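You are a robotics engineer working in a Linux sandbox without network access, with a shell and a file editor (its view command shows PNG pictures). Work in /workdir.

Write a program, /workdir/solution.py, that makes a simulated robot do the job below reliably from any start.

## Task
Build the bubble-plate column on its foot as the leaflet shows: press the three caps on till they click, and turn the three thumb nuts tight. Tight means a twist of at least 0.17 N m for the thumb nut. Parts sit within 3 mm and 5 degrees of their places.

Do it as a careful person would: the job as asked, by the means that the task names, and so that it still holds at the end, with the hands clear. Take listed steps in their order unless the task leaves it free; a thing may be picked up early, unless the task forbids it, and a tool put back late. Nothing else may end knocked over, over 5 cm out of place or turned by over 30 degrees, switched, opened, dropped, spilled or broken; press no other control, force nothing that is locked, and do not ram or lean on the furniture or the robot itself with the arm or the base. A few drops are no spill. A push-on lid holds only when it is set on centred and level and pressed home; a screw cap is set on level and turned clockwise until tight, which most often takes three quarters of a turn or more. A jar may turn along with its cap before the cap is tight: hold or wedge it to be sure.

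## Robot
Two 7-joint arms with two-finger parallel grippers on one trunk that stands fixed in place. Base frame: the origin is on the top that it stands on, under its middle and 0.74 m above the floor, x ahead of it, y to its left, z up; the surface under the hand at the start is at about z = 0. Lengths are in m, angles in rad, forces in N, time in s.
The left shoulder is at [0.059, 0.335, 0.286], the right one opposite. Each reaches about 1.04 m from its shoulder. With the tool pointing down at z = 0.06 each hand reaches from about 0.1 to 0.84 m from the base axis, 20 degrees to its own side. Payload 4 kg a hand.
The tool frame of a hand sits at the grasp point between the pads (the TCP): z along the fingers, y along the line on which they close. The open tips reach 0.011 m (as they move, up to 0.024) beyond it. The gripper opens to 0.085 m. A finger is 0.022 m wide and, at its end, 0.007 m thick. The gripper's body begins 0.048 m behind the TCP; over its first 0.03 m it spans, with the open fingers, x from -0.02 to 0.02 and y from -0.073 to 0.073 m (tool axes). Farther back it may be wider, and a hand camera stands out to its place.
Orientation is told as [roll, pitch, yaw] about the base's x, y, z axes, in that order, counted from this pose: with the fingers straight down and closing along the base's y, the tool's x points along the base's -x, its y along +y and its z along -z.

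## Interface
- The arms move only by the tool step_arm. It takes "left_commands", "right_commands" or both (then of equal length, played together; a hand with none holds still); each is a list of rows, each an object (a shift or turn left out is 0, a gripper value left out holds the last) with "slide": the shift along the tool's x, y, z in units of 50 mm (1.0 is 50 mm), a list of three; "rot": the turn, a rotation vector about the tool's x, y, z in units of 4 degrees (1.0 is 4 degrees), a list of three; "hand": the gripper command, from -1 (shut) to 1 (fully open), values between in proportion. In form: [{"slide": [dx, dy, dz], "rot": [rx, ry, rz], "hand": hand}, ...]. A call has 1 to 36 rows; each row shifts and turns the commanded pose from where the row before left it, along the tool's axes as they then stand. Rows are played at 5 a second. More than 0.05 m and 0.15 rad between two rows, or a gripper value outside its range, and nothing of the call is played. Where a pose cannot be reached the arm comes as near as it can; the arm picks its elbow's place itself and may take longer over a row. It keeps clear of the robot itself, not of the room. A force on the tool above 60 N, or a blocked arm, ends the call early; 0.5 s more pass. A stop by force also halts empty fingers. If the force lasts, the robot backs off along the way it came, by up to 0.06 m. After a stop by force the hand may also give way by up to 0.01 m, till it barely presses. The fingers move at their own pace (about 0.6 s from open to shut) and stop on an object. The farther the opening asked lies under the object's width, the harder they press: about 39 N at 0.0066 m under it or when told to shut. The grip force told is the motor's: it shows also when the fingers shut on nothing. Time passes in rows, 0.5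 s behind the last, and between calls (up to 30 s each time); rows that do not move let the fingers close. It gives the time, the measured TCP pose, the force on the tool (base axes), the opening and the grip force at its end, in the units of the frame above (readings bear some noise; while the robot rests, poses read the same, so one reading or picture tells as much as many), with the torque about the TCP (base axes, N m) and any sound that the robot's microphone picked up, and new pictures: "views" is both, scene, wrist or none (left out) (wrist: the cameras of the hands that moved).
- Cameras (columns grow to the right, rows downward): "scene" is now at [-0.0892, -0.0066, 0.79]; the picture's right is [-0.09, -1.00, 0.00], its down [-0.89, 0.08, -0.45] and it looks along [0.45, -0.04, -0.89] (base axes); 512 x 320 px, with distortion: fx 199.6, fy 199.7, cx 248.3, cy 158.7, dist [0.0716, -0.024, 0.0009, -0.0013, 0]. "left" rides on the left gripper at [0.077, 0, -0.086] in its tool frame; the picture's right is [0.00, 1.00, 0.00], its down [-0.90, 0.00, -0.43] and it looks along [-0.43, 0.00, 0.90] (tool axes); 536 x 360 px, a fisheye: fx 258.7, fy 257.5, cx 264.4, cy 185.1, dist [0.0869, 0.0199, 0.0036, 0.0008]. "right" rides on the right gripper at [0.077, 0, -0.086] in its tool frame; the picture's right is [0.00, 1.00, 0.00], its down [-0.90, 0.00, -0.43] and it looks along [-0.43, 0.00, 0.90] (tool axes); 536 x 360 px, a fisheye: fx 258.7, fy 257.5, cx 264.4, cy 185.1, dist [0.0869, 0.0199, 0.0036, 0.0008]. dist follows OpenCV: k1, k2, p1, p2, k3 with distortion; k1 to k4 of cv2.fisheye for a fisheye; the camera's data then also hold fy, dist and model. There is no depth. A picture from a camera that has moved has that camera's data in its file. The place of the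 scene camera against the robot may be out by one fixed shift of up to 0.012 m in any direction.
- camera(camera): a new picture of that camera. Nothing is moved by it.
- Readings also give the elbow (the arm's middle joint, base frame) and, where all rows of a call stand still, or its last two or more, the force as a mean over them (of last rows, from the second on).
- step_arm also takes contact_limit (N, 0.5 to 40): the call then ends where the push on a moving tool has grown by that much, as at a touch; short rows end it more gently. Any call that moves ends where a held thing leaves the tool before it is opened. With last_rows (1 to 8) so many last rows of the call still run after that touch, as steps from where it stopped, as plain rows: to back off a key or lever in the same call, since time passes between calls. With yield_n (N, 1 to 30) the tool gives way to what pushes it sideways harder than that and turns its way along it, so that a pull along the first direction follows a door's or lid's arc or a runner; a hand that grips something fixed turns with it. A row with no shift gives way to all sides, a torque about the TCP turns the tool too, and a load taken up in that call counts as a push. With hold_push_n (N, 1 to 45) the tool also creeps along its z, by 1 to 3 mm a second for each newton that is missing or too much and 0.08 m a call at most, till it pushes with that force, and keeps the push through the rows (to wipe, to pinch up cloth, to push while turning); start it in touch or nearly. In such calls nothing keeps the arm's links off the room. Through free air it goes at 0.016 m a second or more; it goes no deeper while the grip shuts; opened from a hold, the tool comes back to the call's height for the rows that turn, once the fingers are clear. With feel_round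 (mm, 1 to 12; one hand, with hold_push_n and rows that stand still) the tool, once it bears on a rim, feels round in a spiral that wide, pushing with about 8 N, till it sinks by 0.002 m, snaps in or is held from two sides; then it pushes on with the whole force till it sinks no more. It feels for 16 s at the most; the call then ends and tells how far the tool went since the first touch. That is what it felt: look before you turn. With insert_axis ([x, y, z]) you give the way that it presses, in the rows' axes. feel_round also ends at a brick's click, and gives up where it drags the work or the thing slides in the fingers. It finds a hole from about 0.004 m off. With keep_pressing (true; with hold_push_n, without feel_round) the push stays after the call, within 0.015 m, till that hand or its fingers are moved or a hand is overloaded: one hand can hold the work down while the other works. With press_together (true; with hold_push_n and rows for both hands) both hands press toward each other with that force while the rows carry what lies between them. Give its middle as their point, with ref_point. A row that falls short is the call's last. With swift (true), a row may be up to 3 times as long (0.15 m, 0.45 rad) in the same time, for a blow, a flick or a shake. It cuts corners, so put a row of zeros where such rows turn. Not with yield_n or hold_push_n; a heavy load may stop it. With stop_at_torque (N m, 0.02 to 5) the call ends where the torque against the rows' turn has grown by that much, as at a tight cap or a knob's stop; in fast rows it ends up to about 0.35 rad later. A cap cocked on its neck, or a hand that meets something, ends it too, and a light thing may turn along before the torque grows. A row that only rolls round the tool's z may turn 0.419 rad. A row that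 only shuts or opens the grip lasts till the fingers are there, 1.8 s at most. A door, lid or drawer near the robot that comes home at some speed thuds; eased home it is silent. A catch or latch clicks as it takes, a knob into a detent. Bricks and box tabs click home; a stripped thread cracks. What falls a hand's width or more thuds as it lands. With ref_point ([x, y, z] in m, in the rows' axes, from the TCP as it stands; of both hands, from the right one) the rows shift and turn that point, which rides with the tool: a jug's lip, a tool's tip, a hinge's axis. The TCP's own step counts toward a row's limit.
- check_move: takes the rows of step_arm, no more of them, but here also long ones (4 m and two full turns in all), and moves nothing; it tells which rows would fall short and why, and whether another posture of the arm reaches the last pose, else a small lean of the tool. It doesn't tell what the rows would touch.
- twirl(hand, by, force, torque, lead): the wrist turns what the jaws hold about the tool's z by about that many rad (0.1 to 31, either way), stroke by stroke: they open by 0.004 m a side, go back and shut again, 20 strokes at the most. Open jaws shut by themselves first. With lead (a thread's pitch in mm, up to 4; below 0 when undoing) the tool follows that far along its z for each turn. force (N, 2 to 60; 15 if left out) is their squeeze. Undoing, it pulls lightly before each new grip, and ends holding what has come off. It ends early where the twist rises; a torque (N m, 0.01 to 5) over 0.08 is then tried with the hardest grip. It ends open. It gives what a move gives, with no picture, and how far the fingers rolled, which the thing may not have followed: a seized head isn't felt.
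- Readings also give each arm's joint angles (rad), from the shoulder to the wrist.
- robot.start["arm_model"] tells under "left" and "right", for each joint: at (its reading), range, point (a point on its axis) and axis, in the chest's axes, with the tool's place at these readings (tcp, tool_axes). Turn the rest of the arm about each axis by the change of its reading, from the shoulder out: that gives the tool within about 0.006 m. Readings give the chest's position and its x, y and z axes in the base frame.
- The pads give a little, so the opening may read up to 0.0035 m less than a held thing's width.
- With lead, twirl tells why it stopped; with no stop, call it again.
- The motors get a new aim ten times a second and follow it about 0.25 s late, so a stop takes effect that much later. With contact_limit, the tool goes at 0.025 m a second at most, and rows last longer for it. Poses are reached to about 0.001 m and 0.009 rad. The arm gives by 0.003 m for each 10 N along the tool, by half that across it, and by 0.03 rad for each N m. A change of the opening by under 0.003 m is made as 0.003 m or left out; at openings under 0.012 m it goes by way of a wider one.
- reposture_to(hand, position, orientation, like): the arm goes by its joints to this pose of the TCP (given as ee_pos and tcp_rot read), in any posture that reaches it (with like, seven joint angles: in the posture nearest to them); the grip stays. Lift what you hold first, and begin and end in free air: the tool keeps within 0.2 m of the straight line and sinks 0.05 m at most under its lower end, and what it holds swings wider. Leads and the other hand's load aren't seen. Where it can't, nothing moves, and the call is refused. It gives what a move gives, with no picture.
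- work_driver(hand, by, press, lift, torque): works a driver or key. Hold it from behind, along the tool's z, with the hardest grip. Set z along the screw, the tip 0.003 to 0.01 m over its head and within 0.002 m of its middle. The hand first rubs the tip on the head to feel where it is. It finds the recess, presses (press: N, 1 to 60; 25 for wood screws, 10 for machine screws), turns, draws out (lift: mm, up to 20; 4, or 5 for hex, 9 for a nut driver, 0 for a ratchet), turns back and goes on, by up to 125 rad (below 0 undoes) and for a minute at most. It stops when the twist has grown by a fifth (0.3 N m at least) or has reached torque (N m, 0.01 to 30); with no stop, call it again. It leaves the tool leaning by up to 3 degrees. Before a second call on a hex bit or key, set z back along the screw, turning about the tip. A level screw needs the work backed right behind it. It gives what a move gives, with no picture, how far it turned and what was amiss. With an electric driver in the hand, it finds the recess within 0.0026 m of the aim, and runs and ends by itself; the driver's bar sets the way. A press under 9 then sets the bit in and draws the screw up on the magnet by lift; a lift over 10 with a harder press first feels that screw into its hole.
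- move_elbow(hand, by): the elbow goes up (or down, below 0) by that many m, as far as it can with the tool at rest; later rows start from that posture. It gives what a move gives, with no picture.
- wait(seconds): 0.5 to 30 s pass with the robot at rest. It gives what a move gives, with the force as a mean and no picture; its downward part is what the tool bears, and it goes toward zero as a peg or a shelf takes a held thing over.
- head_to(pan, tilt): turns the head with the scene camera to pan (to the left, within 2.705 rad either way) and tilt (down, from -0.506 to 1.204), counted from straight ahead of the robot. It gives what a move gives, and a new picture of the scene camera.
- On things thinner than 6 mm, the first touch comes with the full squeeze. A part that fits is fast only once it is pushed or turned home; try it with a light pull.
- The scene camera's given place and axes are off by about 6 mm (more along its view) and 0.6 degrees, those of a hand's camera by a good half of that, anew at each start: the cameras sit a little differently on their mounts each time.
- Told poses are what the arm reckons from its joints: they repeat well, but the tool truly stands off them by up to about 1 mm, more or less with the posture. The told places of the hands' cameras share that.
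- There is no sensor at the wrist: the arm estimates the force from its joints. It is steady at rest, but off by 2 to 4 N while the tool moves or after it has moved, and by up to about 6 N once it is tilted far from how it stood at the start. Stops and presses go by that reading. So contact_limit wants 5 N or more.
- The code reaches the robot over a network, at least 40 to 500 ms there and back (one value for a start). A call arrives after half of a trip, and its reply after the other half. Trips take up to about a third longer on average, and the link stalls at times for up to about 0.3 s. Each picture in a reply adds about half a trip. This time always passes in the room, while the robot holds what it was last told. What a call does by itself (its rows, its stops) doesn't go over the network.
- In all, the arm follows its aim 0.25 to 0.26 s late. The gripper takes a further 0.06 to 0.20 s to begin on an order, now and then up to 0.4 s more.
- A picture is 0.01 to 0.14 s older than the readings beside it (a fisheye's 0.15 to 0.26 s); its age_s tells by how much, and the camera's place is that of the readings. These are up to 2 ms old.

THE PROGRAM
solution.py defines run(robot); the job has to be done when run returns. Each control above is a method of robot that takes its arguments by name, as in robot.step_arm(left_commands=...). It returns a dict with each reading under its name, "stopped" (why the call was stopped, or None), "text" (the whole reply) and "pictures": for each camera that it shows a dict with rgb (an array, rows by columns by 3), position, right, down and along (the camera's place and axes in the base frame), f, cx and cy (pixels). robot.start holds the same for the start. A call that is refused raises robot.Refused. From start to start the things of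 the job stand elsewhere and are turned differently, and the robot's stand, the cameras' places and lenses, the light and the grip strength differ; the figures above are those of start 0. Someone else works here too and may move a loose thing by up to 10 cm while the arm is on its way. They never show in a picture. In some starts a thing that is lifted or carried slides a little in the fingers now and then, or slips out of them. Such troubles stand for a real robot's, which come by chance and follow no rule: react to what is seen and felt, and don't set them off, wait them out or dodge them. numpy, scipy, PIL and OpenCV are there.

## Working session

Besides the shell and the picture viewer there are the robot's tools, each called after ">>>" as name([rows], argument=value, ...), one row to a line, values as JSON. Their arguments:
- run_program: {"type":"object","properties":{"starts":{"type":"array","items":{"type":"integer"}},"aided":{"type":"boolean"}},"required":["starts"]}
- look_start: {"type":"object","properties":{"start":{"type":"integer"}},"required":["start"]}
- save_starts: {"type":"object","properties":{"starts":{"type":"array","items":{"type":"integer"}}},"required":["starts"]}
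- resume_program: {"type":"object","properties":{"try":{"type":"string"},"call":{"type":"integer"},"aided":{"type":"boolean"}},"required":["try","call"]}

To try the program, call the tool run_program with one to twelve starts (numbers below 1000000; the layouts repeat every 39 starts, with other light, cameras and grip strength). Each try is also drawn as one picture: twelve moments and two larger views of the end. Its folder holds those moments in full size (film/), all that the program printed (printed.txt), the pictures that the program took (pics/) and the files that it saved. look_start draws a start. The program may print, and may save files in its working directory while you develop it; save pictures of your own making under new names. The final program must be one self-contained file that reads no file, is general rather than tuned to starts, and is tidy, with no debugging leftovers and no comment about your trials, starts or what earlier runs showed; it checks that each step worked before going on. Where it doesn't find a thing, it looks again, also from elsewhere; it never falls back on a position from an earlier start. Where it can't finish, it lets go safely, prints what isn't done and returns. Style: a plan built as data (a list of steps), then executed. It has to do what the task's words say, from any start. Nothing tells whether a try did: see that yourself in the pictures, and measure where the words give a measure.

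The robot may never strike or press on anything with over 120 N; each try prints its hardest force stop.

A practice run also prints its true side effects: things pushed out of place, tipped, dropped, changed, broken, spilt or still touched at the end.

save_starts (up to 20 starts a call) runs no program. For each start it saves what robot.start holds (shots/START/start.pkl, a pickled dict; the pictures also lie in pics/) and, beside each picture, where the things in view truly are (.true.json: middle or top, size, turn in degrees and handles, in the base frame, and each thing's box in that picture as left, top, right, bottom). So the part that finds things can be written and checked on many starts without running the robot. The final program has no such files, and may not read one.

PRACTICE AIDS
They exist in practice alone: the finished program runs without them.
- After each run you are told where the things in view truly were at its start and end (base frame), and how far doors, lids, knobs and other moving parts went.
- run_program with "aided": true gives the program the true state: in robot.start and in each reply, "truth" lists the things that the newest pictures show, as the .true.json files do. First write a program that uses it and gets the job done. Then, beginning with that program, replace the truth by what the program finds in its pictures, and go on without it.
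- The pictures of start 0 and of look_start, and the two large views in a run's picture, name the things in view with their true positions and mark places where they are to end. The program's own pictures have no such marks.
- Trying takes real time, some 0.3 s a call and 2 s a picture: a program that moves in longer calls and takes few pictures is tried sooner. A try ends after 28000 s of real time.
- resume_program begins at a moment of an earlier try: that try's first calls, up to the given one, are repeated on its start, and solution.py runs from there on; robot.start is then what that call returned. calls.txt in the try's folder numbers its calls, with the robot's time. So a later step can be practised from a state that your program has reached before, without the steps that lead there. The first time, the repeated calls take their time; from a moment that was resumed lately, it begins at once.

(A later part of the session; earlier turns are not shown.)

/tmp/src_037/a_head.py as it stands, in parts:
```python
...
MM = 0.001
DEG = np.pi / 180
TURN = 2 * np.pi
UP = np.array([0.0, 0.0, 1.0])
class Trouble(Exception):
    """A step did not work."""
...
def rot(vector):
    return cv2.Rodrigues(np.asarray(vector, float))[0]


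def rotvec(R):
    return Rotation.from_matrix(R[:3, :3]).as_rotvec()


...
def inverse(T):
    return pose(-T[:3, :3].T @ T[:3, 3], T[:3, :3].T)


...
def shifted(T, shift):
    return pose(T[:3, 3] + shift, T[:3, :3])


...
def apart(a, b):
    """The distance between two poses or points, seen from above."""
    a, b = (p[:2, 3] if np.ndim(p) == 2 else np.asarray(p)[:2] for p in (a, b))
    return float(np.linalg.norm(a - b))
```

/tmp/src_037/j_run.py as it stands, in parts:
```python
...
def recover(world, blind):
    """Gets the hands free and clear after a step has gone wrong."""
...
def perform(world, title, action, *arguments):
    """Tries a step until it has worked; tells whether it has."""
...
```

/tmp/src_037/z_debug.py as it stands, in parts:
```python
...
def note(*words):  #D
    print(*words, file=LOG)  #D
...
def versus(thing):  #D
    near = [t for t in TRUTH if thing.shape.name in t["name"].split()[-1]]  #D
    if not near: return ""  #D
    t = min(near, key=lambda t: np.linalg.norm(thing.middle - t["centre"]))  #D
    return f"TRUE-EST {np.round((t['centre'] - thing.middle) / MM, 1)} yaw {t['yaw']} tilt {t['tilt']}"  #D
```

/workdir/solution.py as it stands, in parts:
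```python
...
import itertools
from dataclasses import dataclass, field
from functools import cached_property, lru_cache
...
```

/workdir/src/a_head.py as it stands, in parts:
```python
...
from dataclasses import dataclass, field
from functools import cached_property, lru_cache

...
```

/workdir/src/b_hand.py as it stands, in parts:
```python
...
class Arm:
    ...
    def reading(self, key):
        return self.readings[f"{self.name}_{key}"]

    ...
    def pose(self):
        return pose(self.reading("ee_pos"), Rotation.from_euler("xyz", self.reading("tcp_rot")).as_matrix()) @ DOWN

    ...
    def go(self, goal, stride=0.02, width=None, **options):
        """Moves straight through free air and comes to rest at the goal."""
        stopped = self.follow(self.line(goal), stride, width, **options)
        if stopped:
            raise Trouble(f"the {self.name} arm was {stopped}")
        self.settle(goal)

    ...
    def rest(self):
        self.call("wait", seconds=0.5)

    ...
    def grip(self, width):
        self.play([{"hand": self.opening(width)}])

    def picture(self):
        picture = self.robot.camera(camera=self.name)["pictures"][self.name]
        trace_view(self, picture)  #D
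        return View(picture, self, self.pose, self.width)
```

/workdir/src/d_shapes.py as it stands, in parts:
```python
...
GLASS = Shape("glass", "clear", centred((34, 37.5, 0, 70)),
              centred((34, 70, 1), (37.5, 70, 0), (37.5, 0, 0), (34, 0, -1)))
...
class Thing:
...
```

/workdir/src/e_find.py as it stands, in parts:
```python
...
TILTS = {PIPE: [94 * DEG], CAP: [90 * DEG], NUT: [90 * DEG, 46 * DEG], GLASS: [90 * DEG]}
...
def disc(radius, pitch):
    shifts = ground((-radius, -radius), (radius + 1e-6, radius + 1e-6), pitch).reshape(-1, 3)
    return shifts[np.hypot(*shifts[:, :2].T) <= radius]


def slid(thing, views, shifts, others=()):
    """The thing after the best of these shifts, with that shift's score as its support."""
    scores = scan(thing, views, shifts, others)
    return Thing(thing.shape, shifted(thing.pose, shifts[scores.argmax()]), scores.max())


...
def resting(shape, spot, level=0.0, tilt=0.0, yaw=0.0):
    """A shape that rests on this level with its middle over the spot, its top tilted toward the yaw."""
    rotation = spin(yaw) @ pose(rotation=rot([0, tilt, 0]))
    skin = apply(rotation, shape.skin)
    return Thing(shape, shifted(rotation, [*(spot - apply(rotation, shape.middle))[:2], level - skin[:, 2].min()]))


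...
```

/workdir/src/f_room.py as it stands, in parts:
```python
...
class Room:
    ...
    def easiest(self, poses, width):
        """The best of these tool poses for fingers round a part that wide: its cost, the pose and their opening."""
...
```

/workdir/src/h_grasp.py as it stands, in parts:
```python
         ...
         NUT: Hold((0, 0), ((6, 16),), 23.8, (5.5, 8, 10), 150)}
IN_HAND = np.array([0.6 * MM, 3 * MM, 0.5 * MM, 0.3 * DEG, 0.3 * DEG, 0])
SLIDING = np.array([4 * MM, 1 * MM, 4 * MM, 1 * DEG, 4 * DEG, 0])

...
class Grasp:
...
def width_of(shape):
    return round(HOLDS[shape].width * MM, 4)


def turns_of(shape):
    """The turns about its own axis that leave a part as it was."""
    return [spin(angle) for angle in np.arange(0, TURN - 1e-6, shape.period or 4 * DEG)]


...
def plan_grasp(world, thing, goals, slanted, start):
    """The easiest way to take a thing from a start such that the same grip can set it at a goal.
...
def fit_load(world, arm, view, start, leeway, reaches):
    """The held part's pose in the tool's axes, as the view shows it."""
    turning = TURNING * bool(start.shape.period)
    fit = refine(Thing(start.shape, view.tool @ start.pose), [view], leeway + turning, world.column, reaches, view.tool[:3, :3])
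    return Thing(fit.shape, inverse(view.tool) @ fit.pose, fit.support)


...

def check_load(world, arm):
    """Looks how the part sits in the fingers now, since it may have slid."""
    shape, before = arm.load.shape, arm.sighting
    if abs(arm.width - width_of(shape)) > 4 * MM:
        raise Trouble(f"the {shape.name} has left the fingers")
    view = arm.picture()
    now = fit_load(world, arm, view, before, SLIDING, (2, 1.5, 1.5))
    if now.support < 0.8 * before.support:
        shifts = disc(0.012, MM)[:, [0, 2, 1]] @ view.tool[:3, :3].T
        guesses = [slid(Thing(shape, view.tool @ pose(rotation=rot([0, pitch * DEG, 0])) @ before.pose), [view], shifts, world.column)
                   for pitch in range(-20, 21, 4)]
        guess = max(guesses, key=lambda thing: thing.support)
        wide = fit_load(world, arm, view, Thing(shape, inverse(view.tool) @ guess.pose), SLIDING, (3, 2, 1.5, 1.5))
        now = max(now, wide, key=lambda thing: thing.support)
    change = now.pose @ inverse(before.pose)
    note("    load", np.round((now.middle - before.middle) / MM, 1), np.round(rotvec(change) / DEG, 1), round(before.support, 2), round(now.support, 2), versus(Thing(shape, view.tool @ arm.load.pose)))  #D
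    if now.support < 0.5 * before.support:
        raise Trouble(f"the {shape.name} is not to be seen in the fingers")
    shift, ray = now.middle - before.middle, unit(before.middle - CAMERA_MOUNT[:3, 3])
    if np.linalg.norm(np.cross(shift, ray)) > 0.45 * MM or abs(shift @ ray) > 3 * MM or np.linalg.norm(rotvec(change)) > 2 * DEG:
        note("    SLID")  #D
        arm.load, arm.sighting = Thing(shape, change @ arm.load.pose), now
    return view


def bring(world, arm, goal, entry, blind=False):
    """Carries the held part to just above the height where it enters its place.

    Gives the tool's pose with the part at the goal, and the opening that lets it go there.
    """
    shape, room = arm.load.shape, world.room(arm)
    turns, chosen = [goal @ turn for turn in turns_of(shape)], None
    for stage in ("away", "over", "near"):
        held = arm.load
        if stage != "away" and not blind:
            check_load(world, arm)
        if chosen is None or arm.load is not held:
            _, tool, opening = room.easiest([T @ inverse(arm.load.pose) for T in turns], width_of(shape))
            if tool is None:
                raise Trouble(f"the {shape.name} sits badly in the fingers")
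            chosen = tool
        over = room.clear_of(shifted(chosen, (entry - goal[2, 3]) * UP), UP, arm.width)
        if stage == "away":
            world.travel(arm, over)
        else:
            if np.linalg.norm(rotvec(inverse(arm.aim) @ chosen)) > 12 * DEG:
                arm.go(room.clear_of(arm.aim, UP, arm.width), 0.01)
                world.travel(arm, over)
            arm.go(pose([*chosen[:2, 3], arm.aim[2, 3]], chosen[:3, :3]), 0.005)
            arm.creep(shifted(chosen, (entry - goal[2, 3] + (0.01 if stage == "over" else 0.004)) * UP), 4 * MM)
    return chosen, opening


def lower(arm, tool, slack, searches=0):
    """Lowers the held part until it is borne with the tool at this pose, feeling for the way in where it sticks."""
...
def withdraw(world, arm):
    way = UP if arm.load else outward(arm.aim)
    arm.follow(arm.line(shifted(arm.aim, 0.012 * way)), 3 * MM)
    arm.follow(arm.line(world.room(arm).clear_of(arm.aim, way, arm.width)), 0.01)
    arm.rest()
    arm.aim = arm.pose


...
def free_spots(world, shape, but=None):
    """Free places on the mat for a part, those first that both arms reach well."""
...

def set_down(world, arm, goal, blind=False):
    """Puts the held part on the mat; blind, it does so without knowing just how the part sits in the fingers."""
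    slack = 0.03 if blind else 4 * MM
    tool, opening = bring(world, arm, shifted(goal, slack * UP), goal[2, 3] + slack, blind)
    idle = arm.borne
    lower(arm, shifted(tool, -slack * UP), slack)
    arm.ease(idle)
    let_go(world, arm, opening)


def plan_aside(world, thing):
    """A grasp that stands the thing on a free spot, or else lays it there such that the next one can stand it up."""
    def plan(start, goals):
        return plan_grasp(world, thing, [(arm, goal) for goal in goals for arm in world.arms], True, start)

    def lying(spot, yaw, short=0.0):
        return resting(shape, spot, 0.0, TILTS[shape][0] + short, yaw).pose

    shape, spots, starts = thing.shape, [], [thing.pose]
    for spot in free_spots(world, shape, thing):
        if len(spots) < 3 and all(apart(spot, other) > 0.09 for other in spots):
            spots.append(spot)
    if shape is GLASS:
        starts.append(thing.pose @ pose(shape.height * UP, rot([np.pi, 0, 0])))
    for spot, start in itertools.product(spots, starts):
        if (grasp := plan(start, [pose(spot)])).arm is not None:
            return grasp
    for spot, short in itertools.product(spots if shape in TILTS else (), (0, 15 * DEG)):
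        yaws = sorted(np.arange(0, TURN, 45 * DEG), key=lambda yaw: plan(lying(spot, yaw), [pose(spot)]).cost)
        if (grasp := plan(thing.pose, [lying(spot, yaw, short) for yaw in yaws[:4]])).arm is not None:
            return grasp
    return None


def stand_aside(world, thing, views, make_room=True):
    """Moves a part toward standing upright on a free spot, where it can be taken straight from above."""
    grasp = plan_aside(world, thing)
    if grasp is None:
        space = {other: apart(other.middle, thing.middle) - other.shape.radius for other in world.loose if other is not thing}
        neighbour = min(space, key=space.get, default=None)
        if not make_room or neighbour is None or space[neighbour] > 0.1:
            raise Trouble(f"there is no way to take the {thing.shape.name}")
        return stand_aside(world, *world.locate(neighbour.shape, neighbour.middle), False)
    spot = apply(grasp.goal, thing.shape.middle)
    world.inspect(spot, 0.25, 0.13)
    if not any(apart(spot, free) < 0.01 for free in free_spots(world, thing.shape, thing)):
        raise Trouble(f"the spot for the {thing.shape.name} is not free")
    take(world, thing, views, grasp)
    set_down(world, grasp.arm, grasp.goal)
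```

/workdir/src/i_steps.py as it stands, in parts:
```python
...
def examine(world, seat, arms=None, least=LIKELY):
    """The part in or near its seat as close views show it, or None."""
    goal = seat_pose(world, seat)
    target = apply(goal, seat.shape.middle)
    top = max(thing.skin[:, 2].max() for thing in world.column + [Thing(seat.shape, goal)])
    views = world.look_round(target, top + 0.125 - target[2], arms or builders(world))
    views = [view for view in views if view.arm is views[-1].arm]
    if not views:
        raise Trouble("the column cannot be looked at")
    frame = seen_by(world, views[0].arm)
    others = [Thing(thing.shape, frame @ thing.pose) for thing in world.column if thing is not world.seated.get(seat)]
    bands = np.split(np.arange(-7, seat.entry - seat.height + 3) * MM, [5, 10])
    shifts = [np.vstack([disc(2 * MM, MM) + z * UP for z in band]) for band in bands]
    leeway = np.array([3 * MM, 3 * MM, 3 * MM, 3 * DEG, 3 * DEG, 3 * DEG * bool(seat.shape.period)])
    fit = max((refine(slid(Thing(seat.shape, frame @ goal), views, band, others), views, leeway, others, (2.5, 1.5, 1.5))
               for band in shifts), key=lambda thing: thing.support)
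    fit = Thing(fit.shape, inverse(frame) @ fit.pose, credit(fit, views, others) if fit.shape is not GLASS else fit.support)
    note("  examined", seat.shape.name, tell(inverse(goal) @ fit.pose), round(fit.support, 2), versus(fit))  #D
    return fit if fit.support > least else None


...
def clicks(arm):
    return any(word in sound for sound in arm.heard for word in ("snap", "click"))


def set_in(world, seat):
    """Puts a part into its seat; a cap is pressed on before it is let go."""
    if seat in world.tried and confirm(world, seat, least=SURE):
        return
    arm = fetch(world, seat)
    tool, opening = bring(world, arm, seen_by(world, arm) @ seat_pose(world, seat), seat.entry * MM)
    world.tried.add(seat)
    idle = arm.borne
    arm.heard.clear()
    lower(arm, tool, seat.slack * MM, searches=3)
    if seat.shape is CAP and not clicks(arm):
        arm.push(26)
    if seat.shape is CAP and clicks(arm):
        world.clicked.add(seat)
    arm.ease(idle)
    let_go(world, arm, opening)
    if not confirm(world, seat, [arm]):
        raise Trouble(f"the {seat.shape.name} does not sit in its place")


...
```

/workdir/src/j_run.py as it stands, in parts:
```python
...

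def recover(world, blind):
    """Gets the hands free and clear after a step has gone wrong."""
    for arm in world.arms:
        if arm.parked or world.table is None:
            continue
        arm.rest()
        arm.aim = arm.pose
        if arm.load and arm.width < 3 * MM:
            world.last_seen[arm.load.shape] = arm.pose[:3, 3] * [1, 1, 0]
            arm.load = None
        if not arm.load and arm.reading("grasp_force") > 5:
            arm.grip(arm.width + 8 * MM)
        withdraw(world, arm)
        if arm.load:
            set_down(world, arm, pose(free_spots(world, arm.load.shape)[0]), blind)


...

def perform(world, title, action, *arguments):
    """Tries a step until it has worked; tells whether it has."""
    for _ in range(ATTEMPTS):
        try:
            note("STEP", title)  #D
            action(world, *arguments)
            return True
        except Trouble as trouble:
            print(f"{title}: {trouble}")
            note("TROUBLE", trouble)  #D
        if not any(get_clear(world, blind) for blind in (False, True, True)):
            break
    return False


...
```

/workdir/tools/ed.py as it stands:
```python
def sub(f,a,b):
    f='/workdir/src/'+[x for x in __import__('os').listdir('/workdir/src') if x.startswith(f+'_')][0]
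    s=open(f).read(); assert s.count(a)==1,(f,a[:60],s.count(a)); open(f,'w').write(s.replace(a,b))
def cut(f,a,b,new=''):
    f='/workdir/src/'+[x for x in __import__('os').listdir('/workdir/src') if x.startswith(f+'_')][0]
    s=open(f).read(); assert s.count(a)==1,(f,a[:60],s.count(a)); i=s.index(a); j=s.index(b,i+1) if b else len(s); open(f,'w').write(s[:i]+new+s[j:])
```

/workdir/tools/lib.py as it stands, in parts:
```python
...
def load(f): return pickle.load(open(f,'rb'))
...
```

```bash
cd /workdir && cp -r src /tmp/src_040 && cat tools/ed.py && python3 - <<'E'
import sys; sys.path.insert(0,'tools')
from ed import *
sub('h','''SLIDING = np.array(''','''FIRM = np.array([0.15 * MM, 0.3 * MM, 0.15 * MM, 0.15 * DEG, 0.15 * DEG, 0])
SLIDING = np.array(''')
cut('h','def check_load(','def bring(','''def check_load(world, arm):
    """Looks how the part sits in the fingers now: as before, slid downward or, on clear evidence, in any other way."""
    shape, before = arm.load.shape, arm.sighting
    if abs(arm.width - width_of(shape)) > 4 * MM:
        raise Trouble(f"the {shape.name} has left the fingers")
    view = arm.picture()
    down, shifts = -view.tool[2, :3], disc(0.012, MM)[:, [0, 2, 1]] @ view.tool[:3, :3].T

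    def best(guesses, leeway, reaches):
        fits = (fit_load(world, arm, view, Thing(shape, guess), leeway, reaches) for guess in guesses)
        return max(fits, key=lambda fit: fit.support)

    pitched = (Thing(shape, view.tool @ pose(rotation=rot([0, pitch * DEG, 0])) @ before.pose) for pitch in range(-20, 21, 4))
    anywhere = max((slid(guess, [view], shifts, world.column) for guess in pitched), key=lambda guess: guess.support)
    firm = best([before.pose], FIRM, (1.5, 1.5))
    sunk = best([shifted(before.pose, depth * MM * down) for depth in np.arange(1.5, 14)],
                FIRM + np.r_[0.7 * MM * np.abs(down), 0, 0, 0], (1.5, 1.5))
    moved = best([before.pose, inverse(view.tool) @ anywhere.pose], SLIDING, (3, 2, 1.5, 1.5))
    now, _ = max(zip((firm, sunk, moved), (0, 0.1, 0.23)), key=lambda choice: choice[0].support - choice[1])
    change = now.pose @ inverse(before.pose)
    note("    load", np.round((now.middle - before.middle) / MM, 1), np.round(rotvec(change) / DEG, 1), round(before.support, 2), *(round(fit.support, 2) for fit in (firm, sunk, moved)), versus(Thing(shape, view.tool @ arm.load.pose)))  #D
    if max(firm.support, sunk.support, moved.support) < 0.5 * before.support:
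        raise Trouble(f"the {shape.name} is not to be seen in the fingers")
    if now is not firm:
        note("    SLID")  #D
        arm.load, arm.sighting = Thing(shape, change @ arm.load.pose), now


''')
sub('h','''def set_down(world''','''def distinct_spots(world, shape, but=None):
    spots = []
    for spot in free_spots(world, shape, but):
        if len(spots) < 3 and all(apart(spot, other) > 0.09 for other in spots):
            spots.append(spot)
    return spots


def set_down(world''')
cut('h','def plan_aside(','def stand_aside(','''def put_away(world, arm, blind=False):
    """Sets the held part on a free spot, upright if its place in the fingers allows that."""
    shape, room = arm.load.shape, world.room(arm)
    stances = [(0.0, 0.0), *itertools.product([*TILTS.get(shape, ()), np.pi], np.arange(0, TURN, 45 * DEG))]
    for (tilt, yaw), spot in itertools.product(stances, distinct_spots(world, shape)):
        goal = resting(shape, spot, 0.0, tilt, yaw).pose
        if room.easiest([goal @ turn @ inverse(arm.load.pose) for turn in turns_of(shape)], width_of(shape))[0] < EASY:
            return set_down(world, arm, goal, blind)
    raise Trouble(f"there is no way to set the {shape.name} down")


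def plans_aside(world, thing):
    """Grasps that stand the thing on a free spot, then grasps that lay it there such that the next one can stand it up."""
    def plan(start, goals):
        return plan_grasp(world, thing, [(arm, goal) for goal in goals for arm in world.arms], True, start)

    def lying(spot, yaw, short=0.0):
        return resting(shape, spot, 0.0, TILTS[shape][0] + short, yaw).pose

    shape, starts = thing.shape, [thing.pose]
    spots = distinct_spots(world, shape, thing)
    if shape is GLASS:
        starts.append(thing.pose @ pose(shape.height * UP, rot([np.pi, 0, 0])))
    for spot, start in itertools.product(spots, starts):
        yield plan(start, [pose(spot)])
    for spot in spots if shape in TILTS else ():
        yaws = sorted(np.arange(0, TURN, 45 * DEG), key=lambda yaw: plan(lying(spot, yaw), [pose(spot)]).cost)
        for short in (0, 15 * DEG):
            yield plan(thing.pose, [lying(spot, yaw, short) for yaw in yaws[:4]])


''')
sub('h','''    grasp = plan_aside(world, thing)
    if grasp is None:
''','''    grasp = Grasp(np.inf)
    for plan in plans_aside(world, thing):
        grasp = plan if plan.cost < grasp.cost - 0.5 else grasp
        if grasp.cost < EASY:
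            break
    if grasp.arm is None:
''')
sub('h','''IN_HAND = ''','''EASY = 3.6
IN_HAND = ''')
sub('i','''    lower(arm, tool, seat.slack * MM, searches=3)
''','''    try:
        lower(arm, tool, seat.slack * MM, searches=3)
    except Trouble:
        if not clicks(arm):
            raise
''')
sub('i','''    """Puts a part into its seat; a cap is pressed on before it is let go."""''','''    """Puts a part into its seat. A cap is pressed on before it is let go, and is never lifted once it has clicked."""''')
sub('i','''np.arange(-7, seat.entry - seat.height + 3) * MM, [5, 10])''','''np.arange(-6, seat.entry - seat.height + 3) * MM, [4, 9])''')
cut('j','def recover(','def perform(','''def recover(world, unload):
    """Gets the hands free and clear after a step has gone wrong."""
    for arm in world.arms:
        if arm.parked or world.table is None:
            continue
        arm.rest()
        arm.aim = arm.pose
        if arm.load and arm.width < 3 * MM:
            world.last_seen[arm.load.shape] = arm.pose[:3, 3] * [1, 1, 0]
            arm.load = None
        if not arm.load and arm.reading("grasp_force") > 5:
            arm.grip(arm.width + 8 * MM)
        withdraw(world, arm)
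        if arm.load:
            unload(world, arm)


def get_clear(world):
    """Recovers with ever simpler ways to get rid of a held part; tells whether one has worked."""
    for unload in (put_away, partial(put_away, blind=True), partial(put_away, blind=True), leave_load):
        try:
            recover(world, unload)
            return True
        except Trouble as trouble:
            print(f"getting clear: {trouble}")
            note("TROUBLE in recovery", trouble)  #D
    return False


''')
sub('j','''        if not any(get_clear(world, blind) for blind in (False, True, True)):''','''        if not get_clear(world):''')
sub('a','cached_property, lru_cache','cached_property, lru_cache, partial')
E
grep -h "  grasp .*tilt [1-9][0-9]" runs/03[4-9]_*/log.txt runs/040*/log.txt | awk '{print $2,$4}' | sort | tr '\n' ' ' | cut -c1-2500
```

```text
def sub(f,a,b):
    f='/workdir/src/'+[x for x in __import__('os').listdir('/workdir/src') if x.startswith(f+'_')][0]
    s=open(f).read(); assert s.count(a)==1,(f,a[:60],s.count(a)); open(f,'w').write(s.replace(a,b))
def cut(f,a,b,new=''):
    f='/workdir/src/'+[x for x in __import__('os').listdir('/workdir/src') if x.startswith(f+'_')][0]
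    s=open(f).read(); assert s.count(a)==1,(f,a[:60],s.count(a)); i=s.index(a); j=s.index(b,i+1) if b else len(s); open(f,'w').write(s[:i]+new+s[j:])
cap 0.48, cap 0.48, cap 0.5, cap 0.52, cap 0.53, cap 0.55, cap 0.62, cap 0.62, cap 0.67, cap 0.68, cap 0.69, cap 0.71, cap 0.75, cap 0.76, cap 0.78, cap 0.78, cap 0.82, cap 0.83, cap 0.83, cap 0.93, cap 1.95, cap 2.15, cap 2.23, cap 2.24, cap 2.33, cap 2.33, cap 2.35, cap 2.37, cap 2.39, cap 2.39, cap 2.39, cap 2.39, cap 2.39, cap 2.39, cap 2.39, cap 2.39, cap 2.39, cap 2.39, cap 2.39, cap 2.39, cap 2.39, cap 2.39, cap 2.45, cap 2.45, cap 2.45, cap 2.45, cap 2.45, cap 2.45, cap 2.45, cap 2.45, cap 2.45, cap 2.45, cap 2.45, cap 2.45, cap 2.45, cap 2.45, cap 2.45, cap 2.48, cap 2.48, cap 2.48, cap 2.48, cap 2.48, cap 2.48, cap 2.48, cap 2.48, cap 2.48, cap 2.48, cap 2.48, cap 2.48, cap 2.48, cap 2.48, cap 2.49, cap 2.64, cap 2.65, cap 2.67, cap 2.72, cap 2.72, cap 2.82, cap 2.82, cap 2.82, cap 2.82, cap 2.82, cap 2.82, cap 2.82, cap 2.82, cap 2.82, cap 2.82, cap 2.82, cap 2.82, cap 2.82, cap 2.82, cap 2.86, cap 2.86, cap 2.87, cap 2.87, cap 2.87, cap 2.87, cap 2.87, cap 2.87, cap 2.87, cap 2.87, cap 2.87, cap 2.87, cap 2.87, cap 2.87, cap 2.87, cap 2.87, cap 2.91, cap 2.95, cap 2.95, cap 2.95, cap 2.95, cap 2.95, cap 2.95, cap 2.95, cap 2.95, cap 2.95, cap 2.95, cap 2.95, cap 2.95, cap 2.95, cap 2.95, cap 3.0, cap 3.0, cap 3.0, cap 3.13, cap 3.13, cap 3.18, cap 3.18, cap 3.36, cap 3.4, cap 3.51, cap 3.51, cap 3.54, cap 3.54, cap 3.55, cap 3.55, cap 3.56, cap 3.56, cap 3.57, cap 3.57, cap 3.7, cap 3.71, cap 3.71, cap 5.05, cap 5.4, nut 0.45, nut 0.5, nut 0.55, nut 0.7, nut 0.7, nut 0.75, nut 0.87, nut 1.75, nut 1.76, nut 1.76, nut 1.77, nut 1.77, nut 1.8, nut 1.8, nut 1.8, nut 1.82, nut 1.82, nut 1.82, nut 1.83, nut 1.86, nut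 1.86, nut 1.9, nut 1.9, nut 1.9, nut 2.01, nut 2.01, nut 2.01, nut 2.02, nut 2.03, nut 2.1, nut 2.11, nut 2.11, nut 2.11, nut 2.13, nut 2.13, nut 2.13, nut 2.14, nut 2.14, nut 2.17, nut 2.18, nut 2.18, nut 2.18, nut 2.18, nut 2.19, nut 2.19, nut 2.2, nut 2.27, nut 2.27, nut 2.27, nut 2.3, nut 2.31, nut 2.42, nut 2.61, nut 2.68, nut 2.84, nut 2.84, nut 2.86, nut 2.89, nut 2.89, nut 2.99, nut 3.07, nut 3.12, nut 3.2, nut 3.21, nut 3.24, nut 3.26, nut 3.28, nut 3.31, nut 3.36, nut 3.53, nut 3.53, nut 3.56, nut 3.64, nut 3.67, nut 4.14, nut 4.21, nut 4.25, nut 4.53, nut 4.79, nut 5.41, pipe 0.72, pipe 0.79, pipe 0.79, pipe 0.79, pipe 0.79, pipe 0.8, pipe 0.8, pipe 0.81, pipe 0.83, pipe 0.91, pipe 0.94, pipe 0.98, pipe 1.08, pipe 1.1, pipe 1.12, pipe 1.13, pipe 1.13, pipe 1.15, pipe 1.15, pipe 2.22, pipe 2.31, pipe 2.32, pipe 2.33, pipe 2.35,
```

```bash
cd /workdir && python3 - <<'E'
import sys; sys.path.insert(0,'tools')
from ed import *
sub('h','''        yaws = sorted(np.arange(0, TURN, 45 * DEG), key=lambda yaw: plan(lying(spot, yaw), [pose(spot)]).cost)
        for short in (0, 15 * DEG):
            yield plan(thing.pose, [lying(spot, yaw, short) for yaw in yaws[:4]])
''','''        sequels = {yaw: plan(lying(spot, yaw), [pose(spot)]).cost for yaw in np.arange(0, TURN, 45 * DEG)}
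        least = min(sequels.values())
        yaws = [yaw for yaw, cost in sequels.items() if cost < max(EASY, least + 0.3)]
        for short in (0, 15 * DEG) if yaws else ():
            grasp = plan(thing.pose, [lying(spot, yaw, short) for yaw in yaws])
            yield replace(grasp, cost=max(grasp.cost, least))
''')
sub('a','import dataclass, field','import dataclass, replace')
E
grep -n "field(" src/*.py; python3 tools/build.py && python3 -c "import ast;ast.parse(open('solution.py').read())"; cat /tmp/t6.py; cat tools/sm.py; cat tools/build.py
```

```text
import sys; sys.path.insert(0,'/tmp')
from t1 import *
for shape in (GLASS,):
  for spot in ([0.38,-0.1,0],[0.2,0.3,0],[0.55,-0.35,0]):
    out=[];t0=time.time()
    for yaw in (0,90,180,270):
        th=resting(shape,np.array(spot),0,TILTS[shape][0],yaw*DEG); w.loose=[th]; n=0
        while tilt_of(th.pose)>0.1 and n<4:
            g=plan_aside(w,th); n+=1
            if g is None: n=-1; break
            th=Thing(shape,g.goal); w.loose=[th]
        out.append(f"{yaw}:{n}")
    print(shape.name,spot,*out,f"{time.time()-t0:.0f}s",flush=True)
"""summary of runs: troubles, slides, feel-rounds"""
import sys,glob,re
for pat in sys.argv[1:]:
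  for d in sorted(glob.glob(f'/workdir/runs/{pat}*')):
    L=open(d+'/log.txt').read().split('\n'); step=''; out=[]
    for i,l in enumerate(L):
        if l.startswith('STEP'): step=l[5:]
        tag=None
        if l.startswith('TROUBLE'): tag=l[:90]
        elif 'SLID' in l: tag=re.sub(' +',' ',L[i-1])[:100]
        elif 'felt' in l: tag=re.sub(' +',' ',l)
        elif 'grasp' in l and 'None' in l: tag=l.strip()
        if tag: out.append(f'   {i+1} [{step[:22]}] {tag}')
    print(d.split('/')[-1],L[-2][:40],'rounds',sum(l.startswith('  round') for l in L)); print('\n'.join(out[:14]),end='\n' if out else '')
import sys,glob,os
def source(debug=True,extra=(),skip=()):
    s=''
    for f in sorted(glob.glob('/workdir/src/*.py')):
        if os.path.basename(f)[0] in skip: continue
        s+=open(f).read()
    for f in extra: s+='\n\n'+open(f).read()
    if not debug:
        s='\n'.join(l for l in s.split('\n') if not l.rstrip().endswith('#D')).rstrip()+'\n'
    return s
if __name__=='__main__':
    a=sys.argv[1:]
    open('/workdir/solution.py','w').write(source('--final' not in a,[x for x in a if x.endswith('.py')]))
```

>>> run_program(starts=[54,58,62,63,65,66,67,68], aided=true)

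```text
start 54: the program ran to its end; ended at 3079 s after 1383 calls; force stops 0; side effects: none; picture: runs/041_start54/film.png
truly, at the start (base frame, m): bubble plate middle [0.327, 0.141, 0.027], turned -89.0 degrees; overflow pipe middle [0.229, 0.051, 0.024], turned 104.0 degrees; sight glass middle [0.188, -0.082, 0.035], turned -159.0 degrees; red gasket middle [0.498, -0.337, 0.005], turned -94.0 degrees; brass flange middle [0.467, -0.118, 0.018], turned 179.0 degrees; bubble cap middle [0.189, 0.023, 0.011], turned 35.0 degrees; bubble cap middle [0.471, -0.003, 0.011], turned 142.0 degrees; bubble cap middle [0.46, 0.059, 0.011], turned -72.0 degrees; thumb nut middle [0.42, -0.379, 0.008], turned 92.0 degrees; thumb nut middle [0.352, -0.313, 0.008], turned -83.0 degrees; thumb nut middle [0.32, -0.155, 0.008], turned 131.0 degrees; plate rest middle [0.296, 0.135, 0.009], turned -81.0 degrees; leaflet middle [0.657, -0.005, 0.133], turned -88.0 degrees
truly, at the end (base frame, m): bubble plate middle [0.34, 0.0, 0.057], turned -90.0 degrees; sight glass middle [0.34, 0.001, 0.086], turned 134.0 degrees; brass flange middle [0.34, 0.0, 0.141], turned -90.0 degrees; thumb nut middle [0.313, -0.047, 0.135], turned 162.0 degrees; thumb nut middle [0.313, 0.047, 0.135], turned 152.0 degrees; thumb nut middle [0.394, 0.0, 0.135], turned 130.0 degrees
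lay the gasket on the glass: the gasket is no longer in its place
The column is built: all three caps clicked and all three nuts are tight.

start 58: the simulator could not run this start; take another

start 62: the program ran to its end; ended at 2642 s after 1349 calls; force stops 0; side effects: none; picture: runs/041_start62/film.png
truly, at the start (base frame, m): bubble plate middle [0.309, 0.231, 0.025], turned 175.0 degrees; overflow pipe middle [0.169, 0.198, 0.024], turned 53.0 degrees; sight glass middle [0.146, 0.061, 0.035], turned 159.0 degrees; red gasket middle [0.385, -0.213, 0.005], turned -109.0 degrees; brass flange middle [0.375, -0.054, 0.018], turned -52.0 degrees; bubble cap middle [0.407, 0.202, 0.011], turned 167.0 degrees; bubble cap middle [0.161, -0.049, 0.011], turned 0.0 degrees; bubble cap middle [0.469, 0.341, 0.011], turned -132.0 degrees; thumb nut middle [0.275, -0.282, 0.008], turned 29.0 degrees; thumb nut middle [0.482, -0.208, 0.008], turned 23.0 degrees; thumb nut middle [0.231, -0.081, 0.008], turned -136.0 degrees; plate rest middle [0.263, 0.27, 0.009], turned -86.0 degrees; leaflet middle [0.616, 0.188, 0.133], turned -91.0 degrees
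truly, at the end (base frame, m): bubble plate middle [0.29, 0.1, 0.057], turned -90.0 degrees; sight glass middle [0.291, 0.1, 0.086], turned -126.0 degrees; brass flange middle [0.29, 0.1, 0.141], turned -90.0 degrees; thumb nut middle [0.263, 0.053, 0.135], turned 119.0 degrees; thumb nut middle [0.263, 0.147, 0.135], turned -74.0 degrees; thumb nut middle [0.344, 0.1, 0.135], turned -80.0 degrees; peg block middle [0.33, 0.42, 0.015], turned -90.0 degrees
The column is built: all three caps clicked and all three nuts are tight.

start 63: the program ran to its end; ended at 2781 s after 1258 calls; force stops 0; side effects: none; picture: runs/041_start63/film.png
truly, at the start (base frame, m): bubble plate middle [0.31, 0.298, 0.027], turned -17.0 degrees; overflow pipe middle [0.418, 0.182, 0.024], turned 48.0 degrees; sight glass middle [0.337, -0.339, 0.035], turned 70.0 degrees; red gasket middle [0.197, -0.111, 0.005], turned -169.0 degrees; brass flange middle [0.362, -0.153, 0.018], turned -21.0 degrees; bubble cap middle [0.185, 0.305, 0.011], turned 6.0 degrees; bubble cap middle [0.09, 0.133, 0.011], turned 102.0 degrees; bubble cap middle [0.456, 0.089, 0.011], turned 74.0 degrees; thumb nut middle [0.218, 0.025, 0.008], turned 10.0 degrees; thumb nut middle [0.275, 0.003, 0.008], turned 166.0 degrees; thumb nut middle [0.419, -0.328, 0.008], turned -145.0 degrees; leaflet middle [0.597, -0.004, 0.133], turned -92.0 degrees; plate rest middle [0.322, 0.272, 0.009], turned -106.0 degrees
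truly, at the end (base frame, m): bubble plate middle [0.34, 0.1, 0.057], turned 150.0 degrees; sight glass middle [0.34, 0.1, 0.086], turned -166.0 degrees; brass flange middle [0.341, 0.1, 0.141], turned -90.0 degrees; thumb nut middle [0.313, 0.147, 0.136], turned 166.0 degrees; thumb nut middle [0.394, 0.1, 0.136], turned -115.0 degrees; thumb nut middle [0.313, 0.053, 0.135], turned 124.0 degrees
The column is built: all three caps clicked and all three nuts are tight.

start 65: the program ran to its end; ended at 2893 s after 1476 calls; force stops 0; side effects: none; picture: runs/041_start65/film.png
truly, at the start (base frame, m): bubble plate middle [0.38, 0.185, 0.023], turned 89.0 degrees; overflow pipe middle [0.341, 0.334, 0.024], turned 20.0 degrees; sight glass middle [0.259, -0.121, 0.035], turned -125.0 degrees; red gasket middle [0.318, -0.307, 0.005], turned 115.0 degrees; brass flange middle [0.46, -0.164, 0.018], turned -5.0 degrees; bubble cap middle [0.266, -0.204, 0.011], turned -144.0 degrees; bubble cap middle [0.231, 0.108, 0.011], turned 75.0 degrees; bubble cap middle [0.155, 0.213, 0.011], turned 56.0 degrees; thumb nut middle [0.414, -0.404, 0.008], turned -161.0 degrees; thumb nut middle [0.097, -0.028, 0.008], turned 69.0 degrees; thumb nut middle [0.436, -0.33, 0.008], turned 41.0 degrees; plate rest middle [0.324, 0.204, 0.009], turned -87.0 degrees; leaflet middle [0.648, -0.007, 0.133], turned -91.0 degrees; peg block middle [0.38, 0.32, 0.015], turned -90.0 degrees
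truly, at the end (base frame, m): bubble plate middle [0.34, 0.0, 0.057], turned 30.0 degrees; sight glass middle [0.34, 0.0, 0.085], turned -173.0 degrees; brass flange middle [0.34, 0.0, 0.141], turned 30.0 degrees; thumb nut middle [0.313, -0.047, 0.135], turned 149.0 degrees; thumb nut middle [0.394, 0.0, 0.135], turned 30.0 degrees; thumb nut middle [0.313, 0.047, 0.135], turned 88.0 degrees
set cap 2 on its riser: the cap is no longer in its place
The column is built: all three caps clicked and all three nuts are tight.

start 66: the program ran to its end; ended at 2686 s after 1279 calls; force stops 0; side effects: none; picture: runs/041_start66/film.png
truly, at the start (base frame, m): bubble plate middle [0.412, 0.124, 0.023], turned -64.0 degrees; overflow pipe middle [0.44, 0.277, 0.024], turned -124.0 degrees; sight glass middle [0.186, -0.163, 0.035], turned -63.0 degrees; red gasket middle [0.325, -0.418, 0.005], turned -76.0 degrees; brass flange middle [0.366, -0.247, 0.018], turned 19.0 degrees; bubble cap middle [0.266, 0.157, 0.011], turned -122.0 degrees; bubble cap middle [0.395, 0.341, 0.011], turned -173.0 degrees; bubble cap middle [0.205, 0.111, 0.011], turned -38.0 degrees; thumb nut middle [0.21, -0.3, 0.008], turned -104.0 degrees; thumb nut middle [0.178, -0.254, 0.008], turned 81.0 degrees; thumb nut middle [0.501, -0.141, 0.008], turned 111.0 degrees; plate rest middle [0.358, 0.152, 0.009], turned -88.0 degrees; leaflet middle [0.649, -0.072, 0.133], turned -86.0 degrees; peg block middle [0.38, 0.27, 0.015], turned -90.0 degrees
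truly, at the end (base frame, m): bubble plate middle [0.34, -0.05, 0.057], turned -90.0 degrees; overflow pipe middle [0.34, -0.05, 0.057], turned 149.0 degrees; sight glass middle [0.34, -0.05, 0.086], turned -114.0 degrees; brass flange middle [0.34, -0.049, 0.141], turned 30.0 degrees; bubble cap middle [0.319, -0.05, 0.062], turned 130.0 degrees; bubble cap middle [0.35, -0.067, 0.062], turned 135.0 degrees; bubble cap middle [0.35, -0.032, 0.062], turned 70.0 degrees; thumb nut middle [0.313, -0.097, 0.135], turned -49.0 degrees; thumb nut middle [0.313, -0.003, 0.135], turned -61.0 degrees; thumb nut middle [0.394, -0.05, 0.135], turned -30.0 degrees
The column is built: all three caps clicked and all three nuts are tight.

start 67: the program ran to its end; ended at 2997 s after 1518 calls; force stops 0; side effects: none; picture: runs/041_start67/film.png
truly, at the start (base frame, m): bubble plate middle [0.363, 0.255, 0.027], turned -82.0 degrees; overflow pipe middle [0.515, 0.223, 0.024], turned -96.0 degrees; sight glass middle [0.459, -0.266, 0.035], turned 108.0 degrees; red gasket middle [0.288, -0.25, 0.005], turned -57.0 degrees; brass flange middle [0.455, -0.014, 0.018], turned -76.0 degrees; bubble cap middle [0.074, 0.158, 0.011], turned -39.0 degrees; bubble cap middle [0.232, 0.341, 0.011], turned -172.0 degrees; bubble cap middle [0.253, 0.391, 0.011], turned 41.0 degrees; thumb nut middle [0.347, -0.01, 0.008], turned -128.0 degrees; thumb nut middle [0.203, 0.118, 0.008], turned -137.0 degrees; thumb nut middle [0.208, -0.08, 0.008], turned 11.0 degrees; leaflet middle [0.655, 0.056, 0.133], turned -88.0 degrees; plate rest middle [0.363, 0.255, 0.009], turned -97.0 degrees; peg block middle [0.38, 0.42, 0.015], turned -90.0 degrees
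truly, at the end (base frame, m): bubble plate middle [0.34, 0.1, 0.057], turned -90.0 degrees; overflow pipe middle [0.34, 0.1, 0.057], turned -120.0 degrees; sight glass middle [0.34, 0.101, 0.085], turned 64.0 degrees; brass flange middle [0.34, 0.1, 0.141], turned -90.0 degrees; bubble cap middle [0.319, 0.1, 0.062], turned 178.0 degrees; bubble cap middle [0.35, 0.118, 0.062], turned -15.0 degrees; bubble cap middle [0.35, 0.082, 0.062], turned 8.0 degrees; thumb nut middle [0.394, 0.1, 0.135], turned -78.0 degrees; thumb nut middle [0.313, 0.147, 0.135], turned -106.0 degrees; thumb nut middle [0.313, 0.053, 0.135], turned -78.0 degrees
lay the gasket on the glass: the gasket is no longer in its place
The column is built: all three caps clicked and all three nuts are tight.

start 68: the program ran to its end; ended at 3027 s after 1370 calls; force stops 0; side effects: none; picture: runs/041_start68/film.png
truly, at the start (base frame, m): bubble plate middle [0.382, 0.249, 0.027], turned -130.0 degrees; overflow pipe middle [0.463, 0.415, 0.024], turned 42.0 degrees; sight glass middle [0.224, 0.238, 0.035], turned 85.0 degrees; red gasket middle [0.511, -0.254, 0.005], turned -14.0 degrees; brass flange middle [0.336, -0.094, 0.018], turned -177.0 degrees; bubble cap middle [0.205, 0.409, 0.011], turned 87.0 degrees; bubble cap middle [0.158, 0.319, 0.011], turned -29.0 degrees; bubble cap middle [0.405, 0.426, 0.011], turned -14.0 degrees; thumb nut middle [0.099, -0.092, 0.008], turned -148.0 degrees; thumb nut middle [0.281, -0.203, 0.008], turned -6.0 degrees; thumb nut middle [0.219, -0.229, 0.008], turned -13.0 degrees; leaflet middle [0.622, 0.062, 0.133], turned -101.0 degrees; plate rest middle [0.388, 0.281, 0.009], turned -56.0 degrees; peg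 block middle [0.49, 0.385, 0.015], turned -73.0 degrees
truly, at the end (base frame, m): bubble plate middle [0.34, 0.1, 0.057], turned 150.0 degrees; sight glass middle [0.34, 0.1, 0.086], turned -35.0 degrees; brass flange middle [0.341, 0.1, 0.142], turned 150.0 degrees; thumb nut middle [0.394, 0.1, 0.135], turned -140.0 degrees; thumb nut middle [0.313, 0.147, 0.136], turned 117.0 degrees; thumb nut middle [0.313, 0.053, 0.136], turned 152.0 degrees
run nut 3 down: turning the nut ended since it turns too hard, or the strokes slip, at about 0.26 N m
The column is built: all three caps clicked and all three nuts are tight.
```

```bash
cd /workdir; python3 tools/sm.py 041 | grep -v "grasp .* None"; ls runs/041_start58 | head -3; tail -5 runs/041_start58/log.txt | cut -c1-200; n=$(grep -n "STEP run nut 3" runs/041_start68/log.txt | head -1 | cut -d: -f1); grep -n "twirl\|examined nut\|round\|slip test\|TROUBLE" runs/041_start68/log.txt | cut -c1-60,150-330
```

```text
041_start54 END 20 20 152 rounds 4
   508 [stand the glass on the]  load [-0.1 0.1 4.2] [-0.1 -0.2 0. ] 0.62 0.32 0.47 0.5 TRUE-EST [-0.8 1.3 -5.1] yaw 137.0 tilt 1
   551 [lay the gasket on the ] TROUBLE the gasket is no longer in its place
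   359 [set cap 2 on its riser]  felt [-0.2 0. -1.2]
   415 [set cap 3 on its riser]  load [ 1.2 -0. -4.4] [-0.2 0.1 -0. ] 0.73 0.33 0.38 0.88 TRUE-EST [-0.2 0. 3.8] yaw -94.0 tilt 0
041_start62 END 20 20 135 rounds 4
041_start63 END 20 20 139 rounds 3
   483 [stand the glass on the]  load [-0.2 -0.1 7.1] [ 0.2 -0. 0. ] 0.53 0.28 0.57 0.58 TRUE-EST [-1.3 -0. -7.9] yaw -162.0 tilt 0
041_start65 END 20 20 162 rounds 4
   291 [set cap 1 on its riser]  felt [-0.7 -1.9 -1.5]
   331 [set cap 2 on its riser] TROUBLE the cap is no longer in its place
041_start66 END 20 20 125 rounds 4
041_start67 END 20 20 173 rounds 5
   585 [lay the gasket on the ] TROUBLE the gasket is no longer in its place
041_start68 END 20 20 152 rounds 2
   1065 [run nut 3 down] TROUBLE turning the nut ended since it turns too hard, or the strokes slip, at about 0.26 
log.txt
pics
printed.txt
  grasp glass ('left', 6.06, 0.0851, '[-9.   8.7 50.5] yaw -44.0 tilt 60.0', 'tool', '[155.2 -37.2  46.5] yaw -147.4 tilt 51.5')
  grasp glass ('left', 2.1, 0.0851, '[-4.9  0.3 57.4] yaw 176.0 tilt 45.0', 'tool', '[160.3 -42.4  42.4] yaw 88.3 tilt 45.1')
  grasp glass ('right', 1.65, 0.0851, '[-5.9  1.2 64.7] yaw -12.0 tilt 60.0', 'tool', '[181.9 -40.1  43.4] yaw -48.2 tilt 32.1')
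  grasp glass None
  grasp glass None
830:  examined nut [-0.7 -0.5  0.9] yaw 0.0 tilt 2.5 0.5 TRU
837:      [1730] twirl hand=left by=28.90265241302605 lead=1  1.8  0.9  1.2  3.1]  {'fingers rolled': 16.232, 'strokes': 6}
838:      [1798] twirl hand=left by=12.670652413026051 lead= 1.9  0.3  0.9  0.6]  {'fingers rolled': 12.671, 'strokes': 6}
851:  examined nut [ 0.   0.5 -2.8] yaw -0.0 tilt 1.4 0.63 T
859:      [1900] twirl hand=right by=11.300177229633817 lead0.5  1.4 -0.4  1.2 -2.6]  {'fingers rolled': 11.31, 'strokes': 5}
869:  examined nut [ 0.7 -0.1 -4.9] yaw -0.0 tilt 2.7 0.61 T
935:  examined nut [ 0.3 -0.4  0.9] yaw 0.0 tilt 1.6 0.59 TR
942:      [2131] twirl hand=left by=28.90265241302605 lead=1 2.1  0.3  0.8  2.5]  {'fingers rolled': 13.963, 'strokes': 5}
943:      [2191] twirl hand=left by=14.939652413026051 lead=  2.1  1.   1.3  3.1]  {'fingers rolled': 13.963, 'strokes': 5}
944:      [2204] twirl hand=left by=0.9766524130260521 lead=  2.1  0.9  1.3  3. ]  {'fingers rolled': 0.977, 'strokes': 1}
957:  examined nut [ 0.   0.1 -3.6] yaw -0.0 tilt 0.3 0.61 T
963:      [2291] twirl hand=right by=6.2696456133352845 lead0.2  1.4 -0.2  1.1 -1.4]  {'fingers rolled': 6.266, 'strokes': 4}
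973:  examined nut [ 0.1 -0.1 -4.2] yaw -0.0 tilt 1.1 0.61 T
1035:  examined nut [0.3 0.4 1.4] yaw 0.0 tilt 2.1 0.57 TRUE
1042:      [2510] twirl hand=left by=28.90265241302605 lead=5  1.9  1.   1.3  3.1]  {'fingers rolled': 15.359, 'strokes': 6}
1043:      [2580] twirl hand=left by=13.54365241302605 lead= 2.   0.5  0.9  1.4]  {'fingers rolled': 13.544, 'strokes': 6}
1058:  examined nut [-0.   0.9 -3.1] yaw -0.0 tilt 2.6 0.62 
1064:      [2677] twirl hand=right by=9.30822515076733 lead=.6  1.7 -0.4  1.  -2. ] it turns too hard, or the strokes slip, at about 0.26 N m {'fingers rolled': 5.986, 'strokes': 5}
1065:TROUBLE turning the nut ended since it turns too hard, 
1077:      [2733] twirl hand=right by=3.3222251507673017 lea 0.3  1.7 -0.2  1.  -2. ]  {'fingers rolled': 3.316, 'strokes': 6}
1087:  examined nut [-0.   0.6 -4.2] yaw -0.0 tilt 1.2 0.62 
1106:    slip test 19.5 [24.6 24.6 24.2 24.2 23.8 23.8 24.2 
1137:    slip test 20.0 [23.8 23.8 23.8 23.8 23.8 23.8 23.8 
1140:      [2860] twirl hand=right by=2.6 lead=1.0 torque=0.  1.4 -0.4  1.1 -2.9]  {'fingers rolled': 2.601, 'strokes': 4}
1171:    slip test 21.2 [23.8 23.8 23.8 23.8 23.8 23.8 23.8 
1176:  round [True, False, True]
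1194:    slip test 19.4 [24.6 24.6 24.2 24.2 23.8 23.8 24.2 
1222:    slip test 19.5 [24.6 24.6 24.6 24.2 24.2 23.8 23.8 
1248:    slip test 19.6 [24.6 24.6 24.6 24.2 24.2 23.8 23.8 
1252:  round [True, True, True]
```

```bash
cd /workdir && cat runs/041_start58/printed.txt; grep -n "STEP\|TROUBLE\|examined\|SLID\|heard\|left the tool" runs/041_start58/log.txt | cut -c1-170 | tail -22; echo; grep -n "examined\|lower \|felt" runs/041_start68/log.txt | cut -c1-170 | head -24; grep -h "slip test" runs/041_start68/log.txt
```

```text
1:STEP find the foot and the parts
104:STEP clear the foot
105:STEP slide the plate down the rods
170:  examined plate [ 0.  -0.6  0.1] yaw -0.4 tilt 0.2 0.74 TRUE-EST [-0.2  0.2 -0.4] yaw 30.0 tilt 0
171:STEP put the pipe into the plate
237:  examined pipe [-0.9 -0.4 -2. ] yaw 0.0 tilt 0.9 0.54 TRUE-EST [0.4 0.7 2. ] yaw -73.0 tilt 0
238:STEP set cap 1 on its riser
297:      [528] step_arm r=8 hold_push_n=26 insert_axis=[-0.001999998666666933, 0.004999969166737708, 0.9999855000517082] p [355.4  19.   79.4] yaw -156.3 tilt 0.5 F [-4.
308:  examined cap [-0.2  0.3 -0.8] yaw -0.0 tilt 0.4 0.67 TRUE-EST [-0.3  0.4  1.3] yaw -58.0 tilt 0
309:STEP press cap 1 till it clicks
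310:STEP set cap 2 on its riser
358:      [652] step_arm r=8 hold_push_n=10 insert_axis=[-0.004999979166692708, -0.001999973666735683, 0.9999855000517082] feel_round=4 p [313.4  -4.9  83.8] yaw -144.5 t
374:  examined cap [ 0.1  0.4 -0.7] yaw 0.0 tilt 0.9 0.68 TRUE-EST [0.4 0.6 1.2] yaw -164.0 tilt 0
375:STEP press cap 2 till it clicks
376:STEP set cap 3 on its riser
415:    SLID
428:      [788] step_arm l=8 hold_push_n=26 insert_axis=[0.008999878500492074, -0.0, 0.9999595002733742] p [350.1 -23.4  80. ] yaw 86.7 tilt 0.4 F [-6.0, 2.6, 27.6] w 0.0
441:  examined cap [-0.5  1.1 -0.6] yaw 0.0 tilt 0.7 0.75 TRUE-EST [0.3 0.1 1.1] yaw -94.0 tilt 0
442:STEP press cap 3 till it clicks
443:STEP stand the glass on the plate

162:    lower [-0.6 -0.5 -0.1]
175:  examined plate [-0.3 -0.   0.1] yaw 0.7 tilt 0.4 0.69 TRUE-EST [ 0.  -0.7 -0.4] yaw 150.0 tilt 0
229:    lower [-0.4 -0.2 -0.7]
243:  examined pipe [-0.4 -0.9 -3.4] yaw 0.0 tilt 0.4 0.49 TRUE-EST [-0.6 -0.9  3.4] yaw -9.0 tilt 0
306:    lower [0.3 1.1 0.6]
362:    lower [-0.3 -0.2  1.3]
377:  examined cap [-0.3  0.  -0.7] yaw -0.0 tilt 0.8 0.67 TRUE-EST [ 0.3 -0.4  1.2] yaw 129.0 tilt 0
429:    lower [ 0.1 -0.3  1. ]
442:  examined cap [-0.2 -0.4 -0.6] yaw -0.0 tilt 0.3 0.6 TRUE-EST [-0.3  0.   1.1] yaw -111.0 tilt 0
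512:    lower [ 0.4 -0.2 -0.2]
568:    lower [ 0.3 -0.1  0.9]
581:  examined cap [-0.3 -0.5 -0. ] yaw -0.0 tilt 0.3 0.72 TRUE-EST [-0.1 -0.6  0.5] yaw -44.0 tilt 0
631:    lower [0.4 0.1 0.7]
644:  examined glass [0.1 0.4 0.6] yaw -0.0 tilt 0.1 0.56 TRUE-EST [-0.  -1.1 -0.3] yaw -35.0 tilt 0
690:    lower [0.1 0.1 0.1]
702:  examined gasket [-0.2  0.3  0.2] yaw 0.0 tilt 0.2 0.51 TRUE-EST [-0.8 -0.4 -0.2] yaw 104.0 tilt 0
756:    lower [ 0.6  0.  -0.6]
767:  examined flange [ 0.4 -0.  -0.3] yaw 0.4 tilt 0.2 0.72 TRUE-EST [-0.7 -0.6  0.3] yaw 150.0 tilt 0
817:    lower [ 0.1 -0.1  1.5]
830:  examined nut [-0.7 -0.5  0.9] yaw 0.0 tilt 2.5 0.5 TRUE-EST [ 0.1 -0.2 -0.9] yaw -1.0 tilt 0
851:  examined nut [ 0.   0.5 -2.8] yaw -0.0 tilt 1.4 0.63 TRUE-EST [-0.3 -0.9 -1.2] yaw 149.0 tilt 0
869:  examined nut [ 0.7 -0.1 -4.9] yaw -0.0 tilt 2.7 0.61 TRUE-EST [-0.6 -0.6 -1.1] yaw -142.0 tilt 0
924:    lower [-0.2  0.1  1.6]
935:  examined nut [ 0.3 -0.4  0.9] yaw 0.0 tilt 1.6 0.59 TRUE-EST [-0.4 -0.1 -0.9] yaw 125.0 tilt 0
    slip test 19.5 [24.6 24.6 24.2 24.2 23.8 23.8 24.2 24.6]
    slip test 20.0 [23.8 23.8 23.8 23.8 23.8 23.8 23.8 23.8 23.8 23.8 23.8 23.8 23.8 23.8
    slip test 21.2 [23.8 23.8 23.8 23.8 23.8 23.8 23.8 23.8 23.8 23.8 23.8 23.8 23.8 24.2
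    slip test 19.4 [24.6 24.6 24.2 24.2 23.8 23.8 24.2 24.6]
    slip test 19.5 [24.6 24.6 24.6 24.2 24.2 23.8 23.8 23.8 23.8 23.8 24.2 24.2 24.2 24.2
    slip test 19.6 [24.6 24.6 24.6 24.2 24.2 23.8 23.8 23.8 24.2 24.2 24.2 24.6]
```

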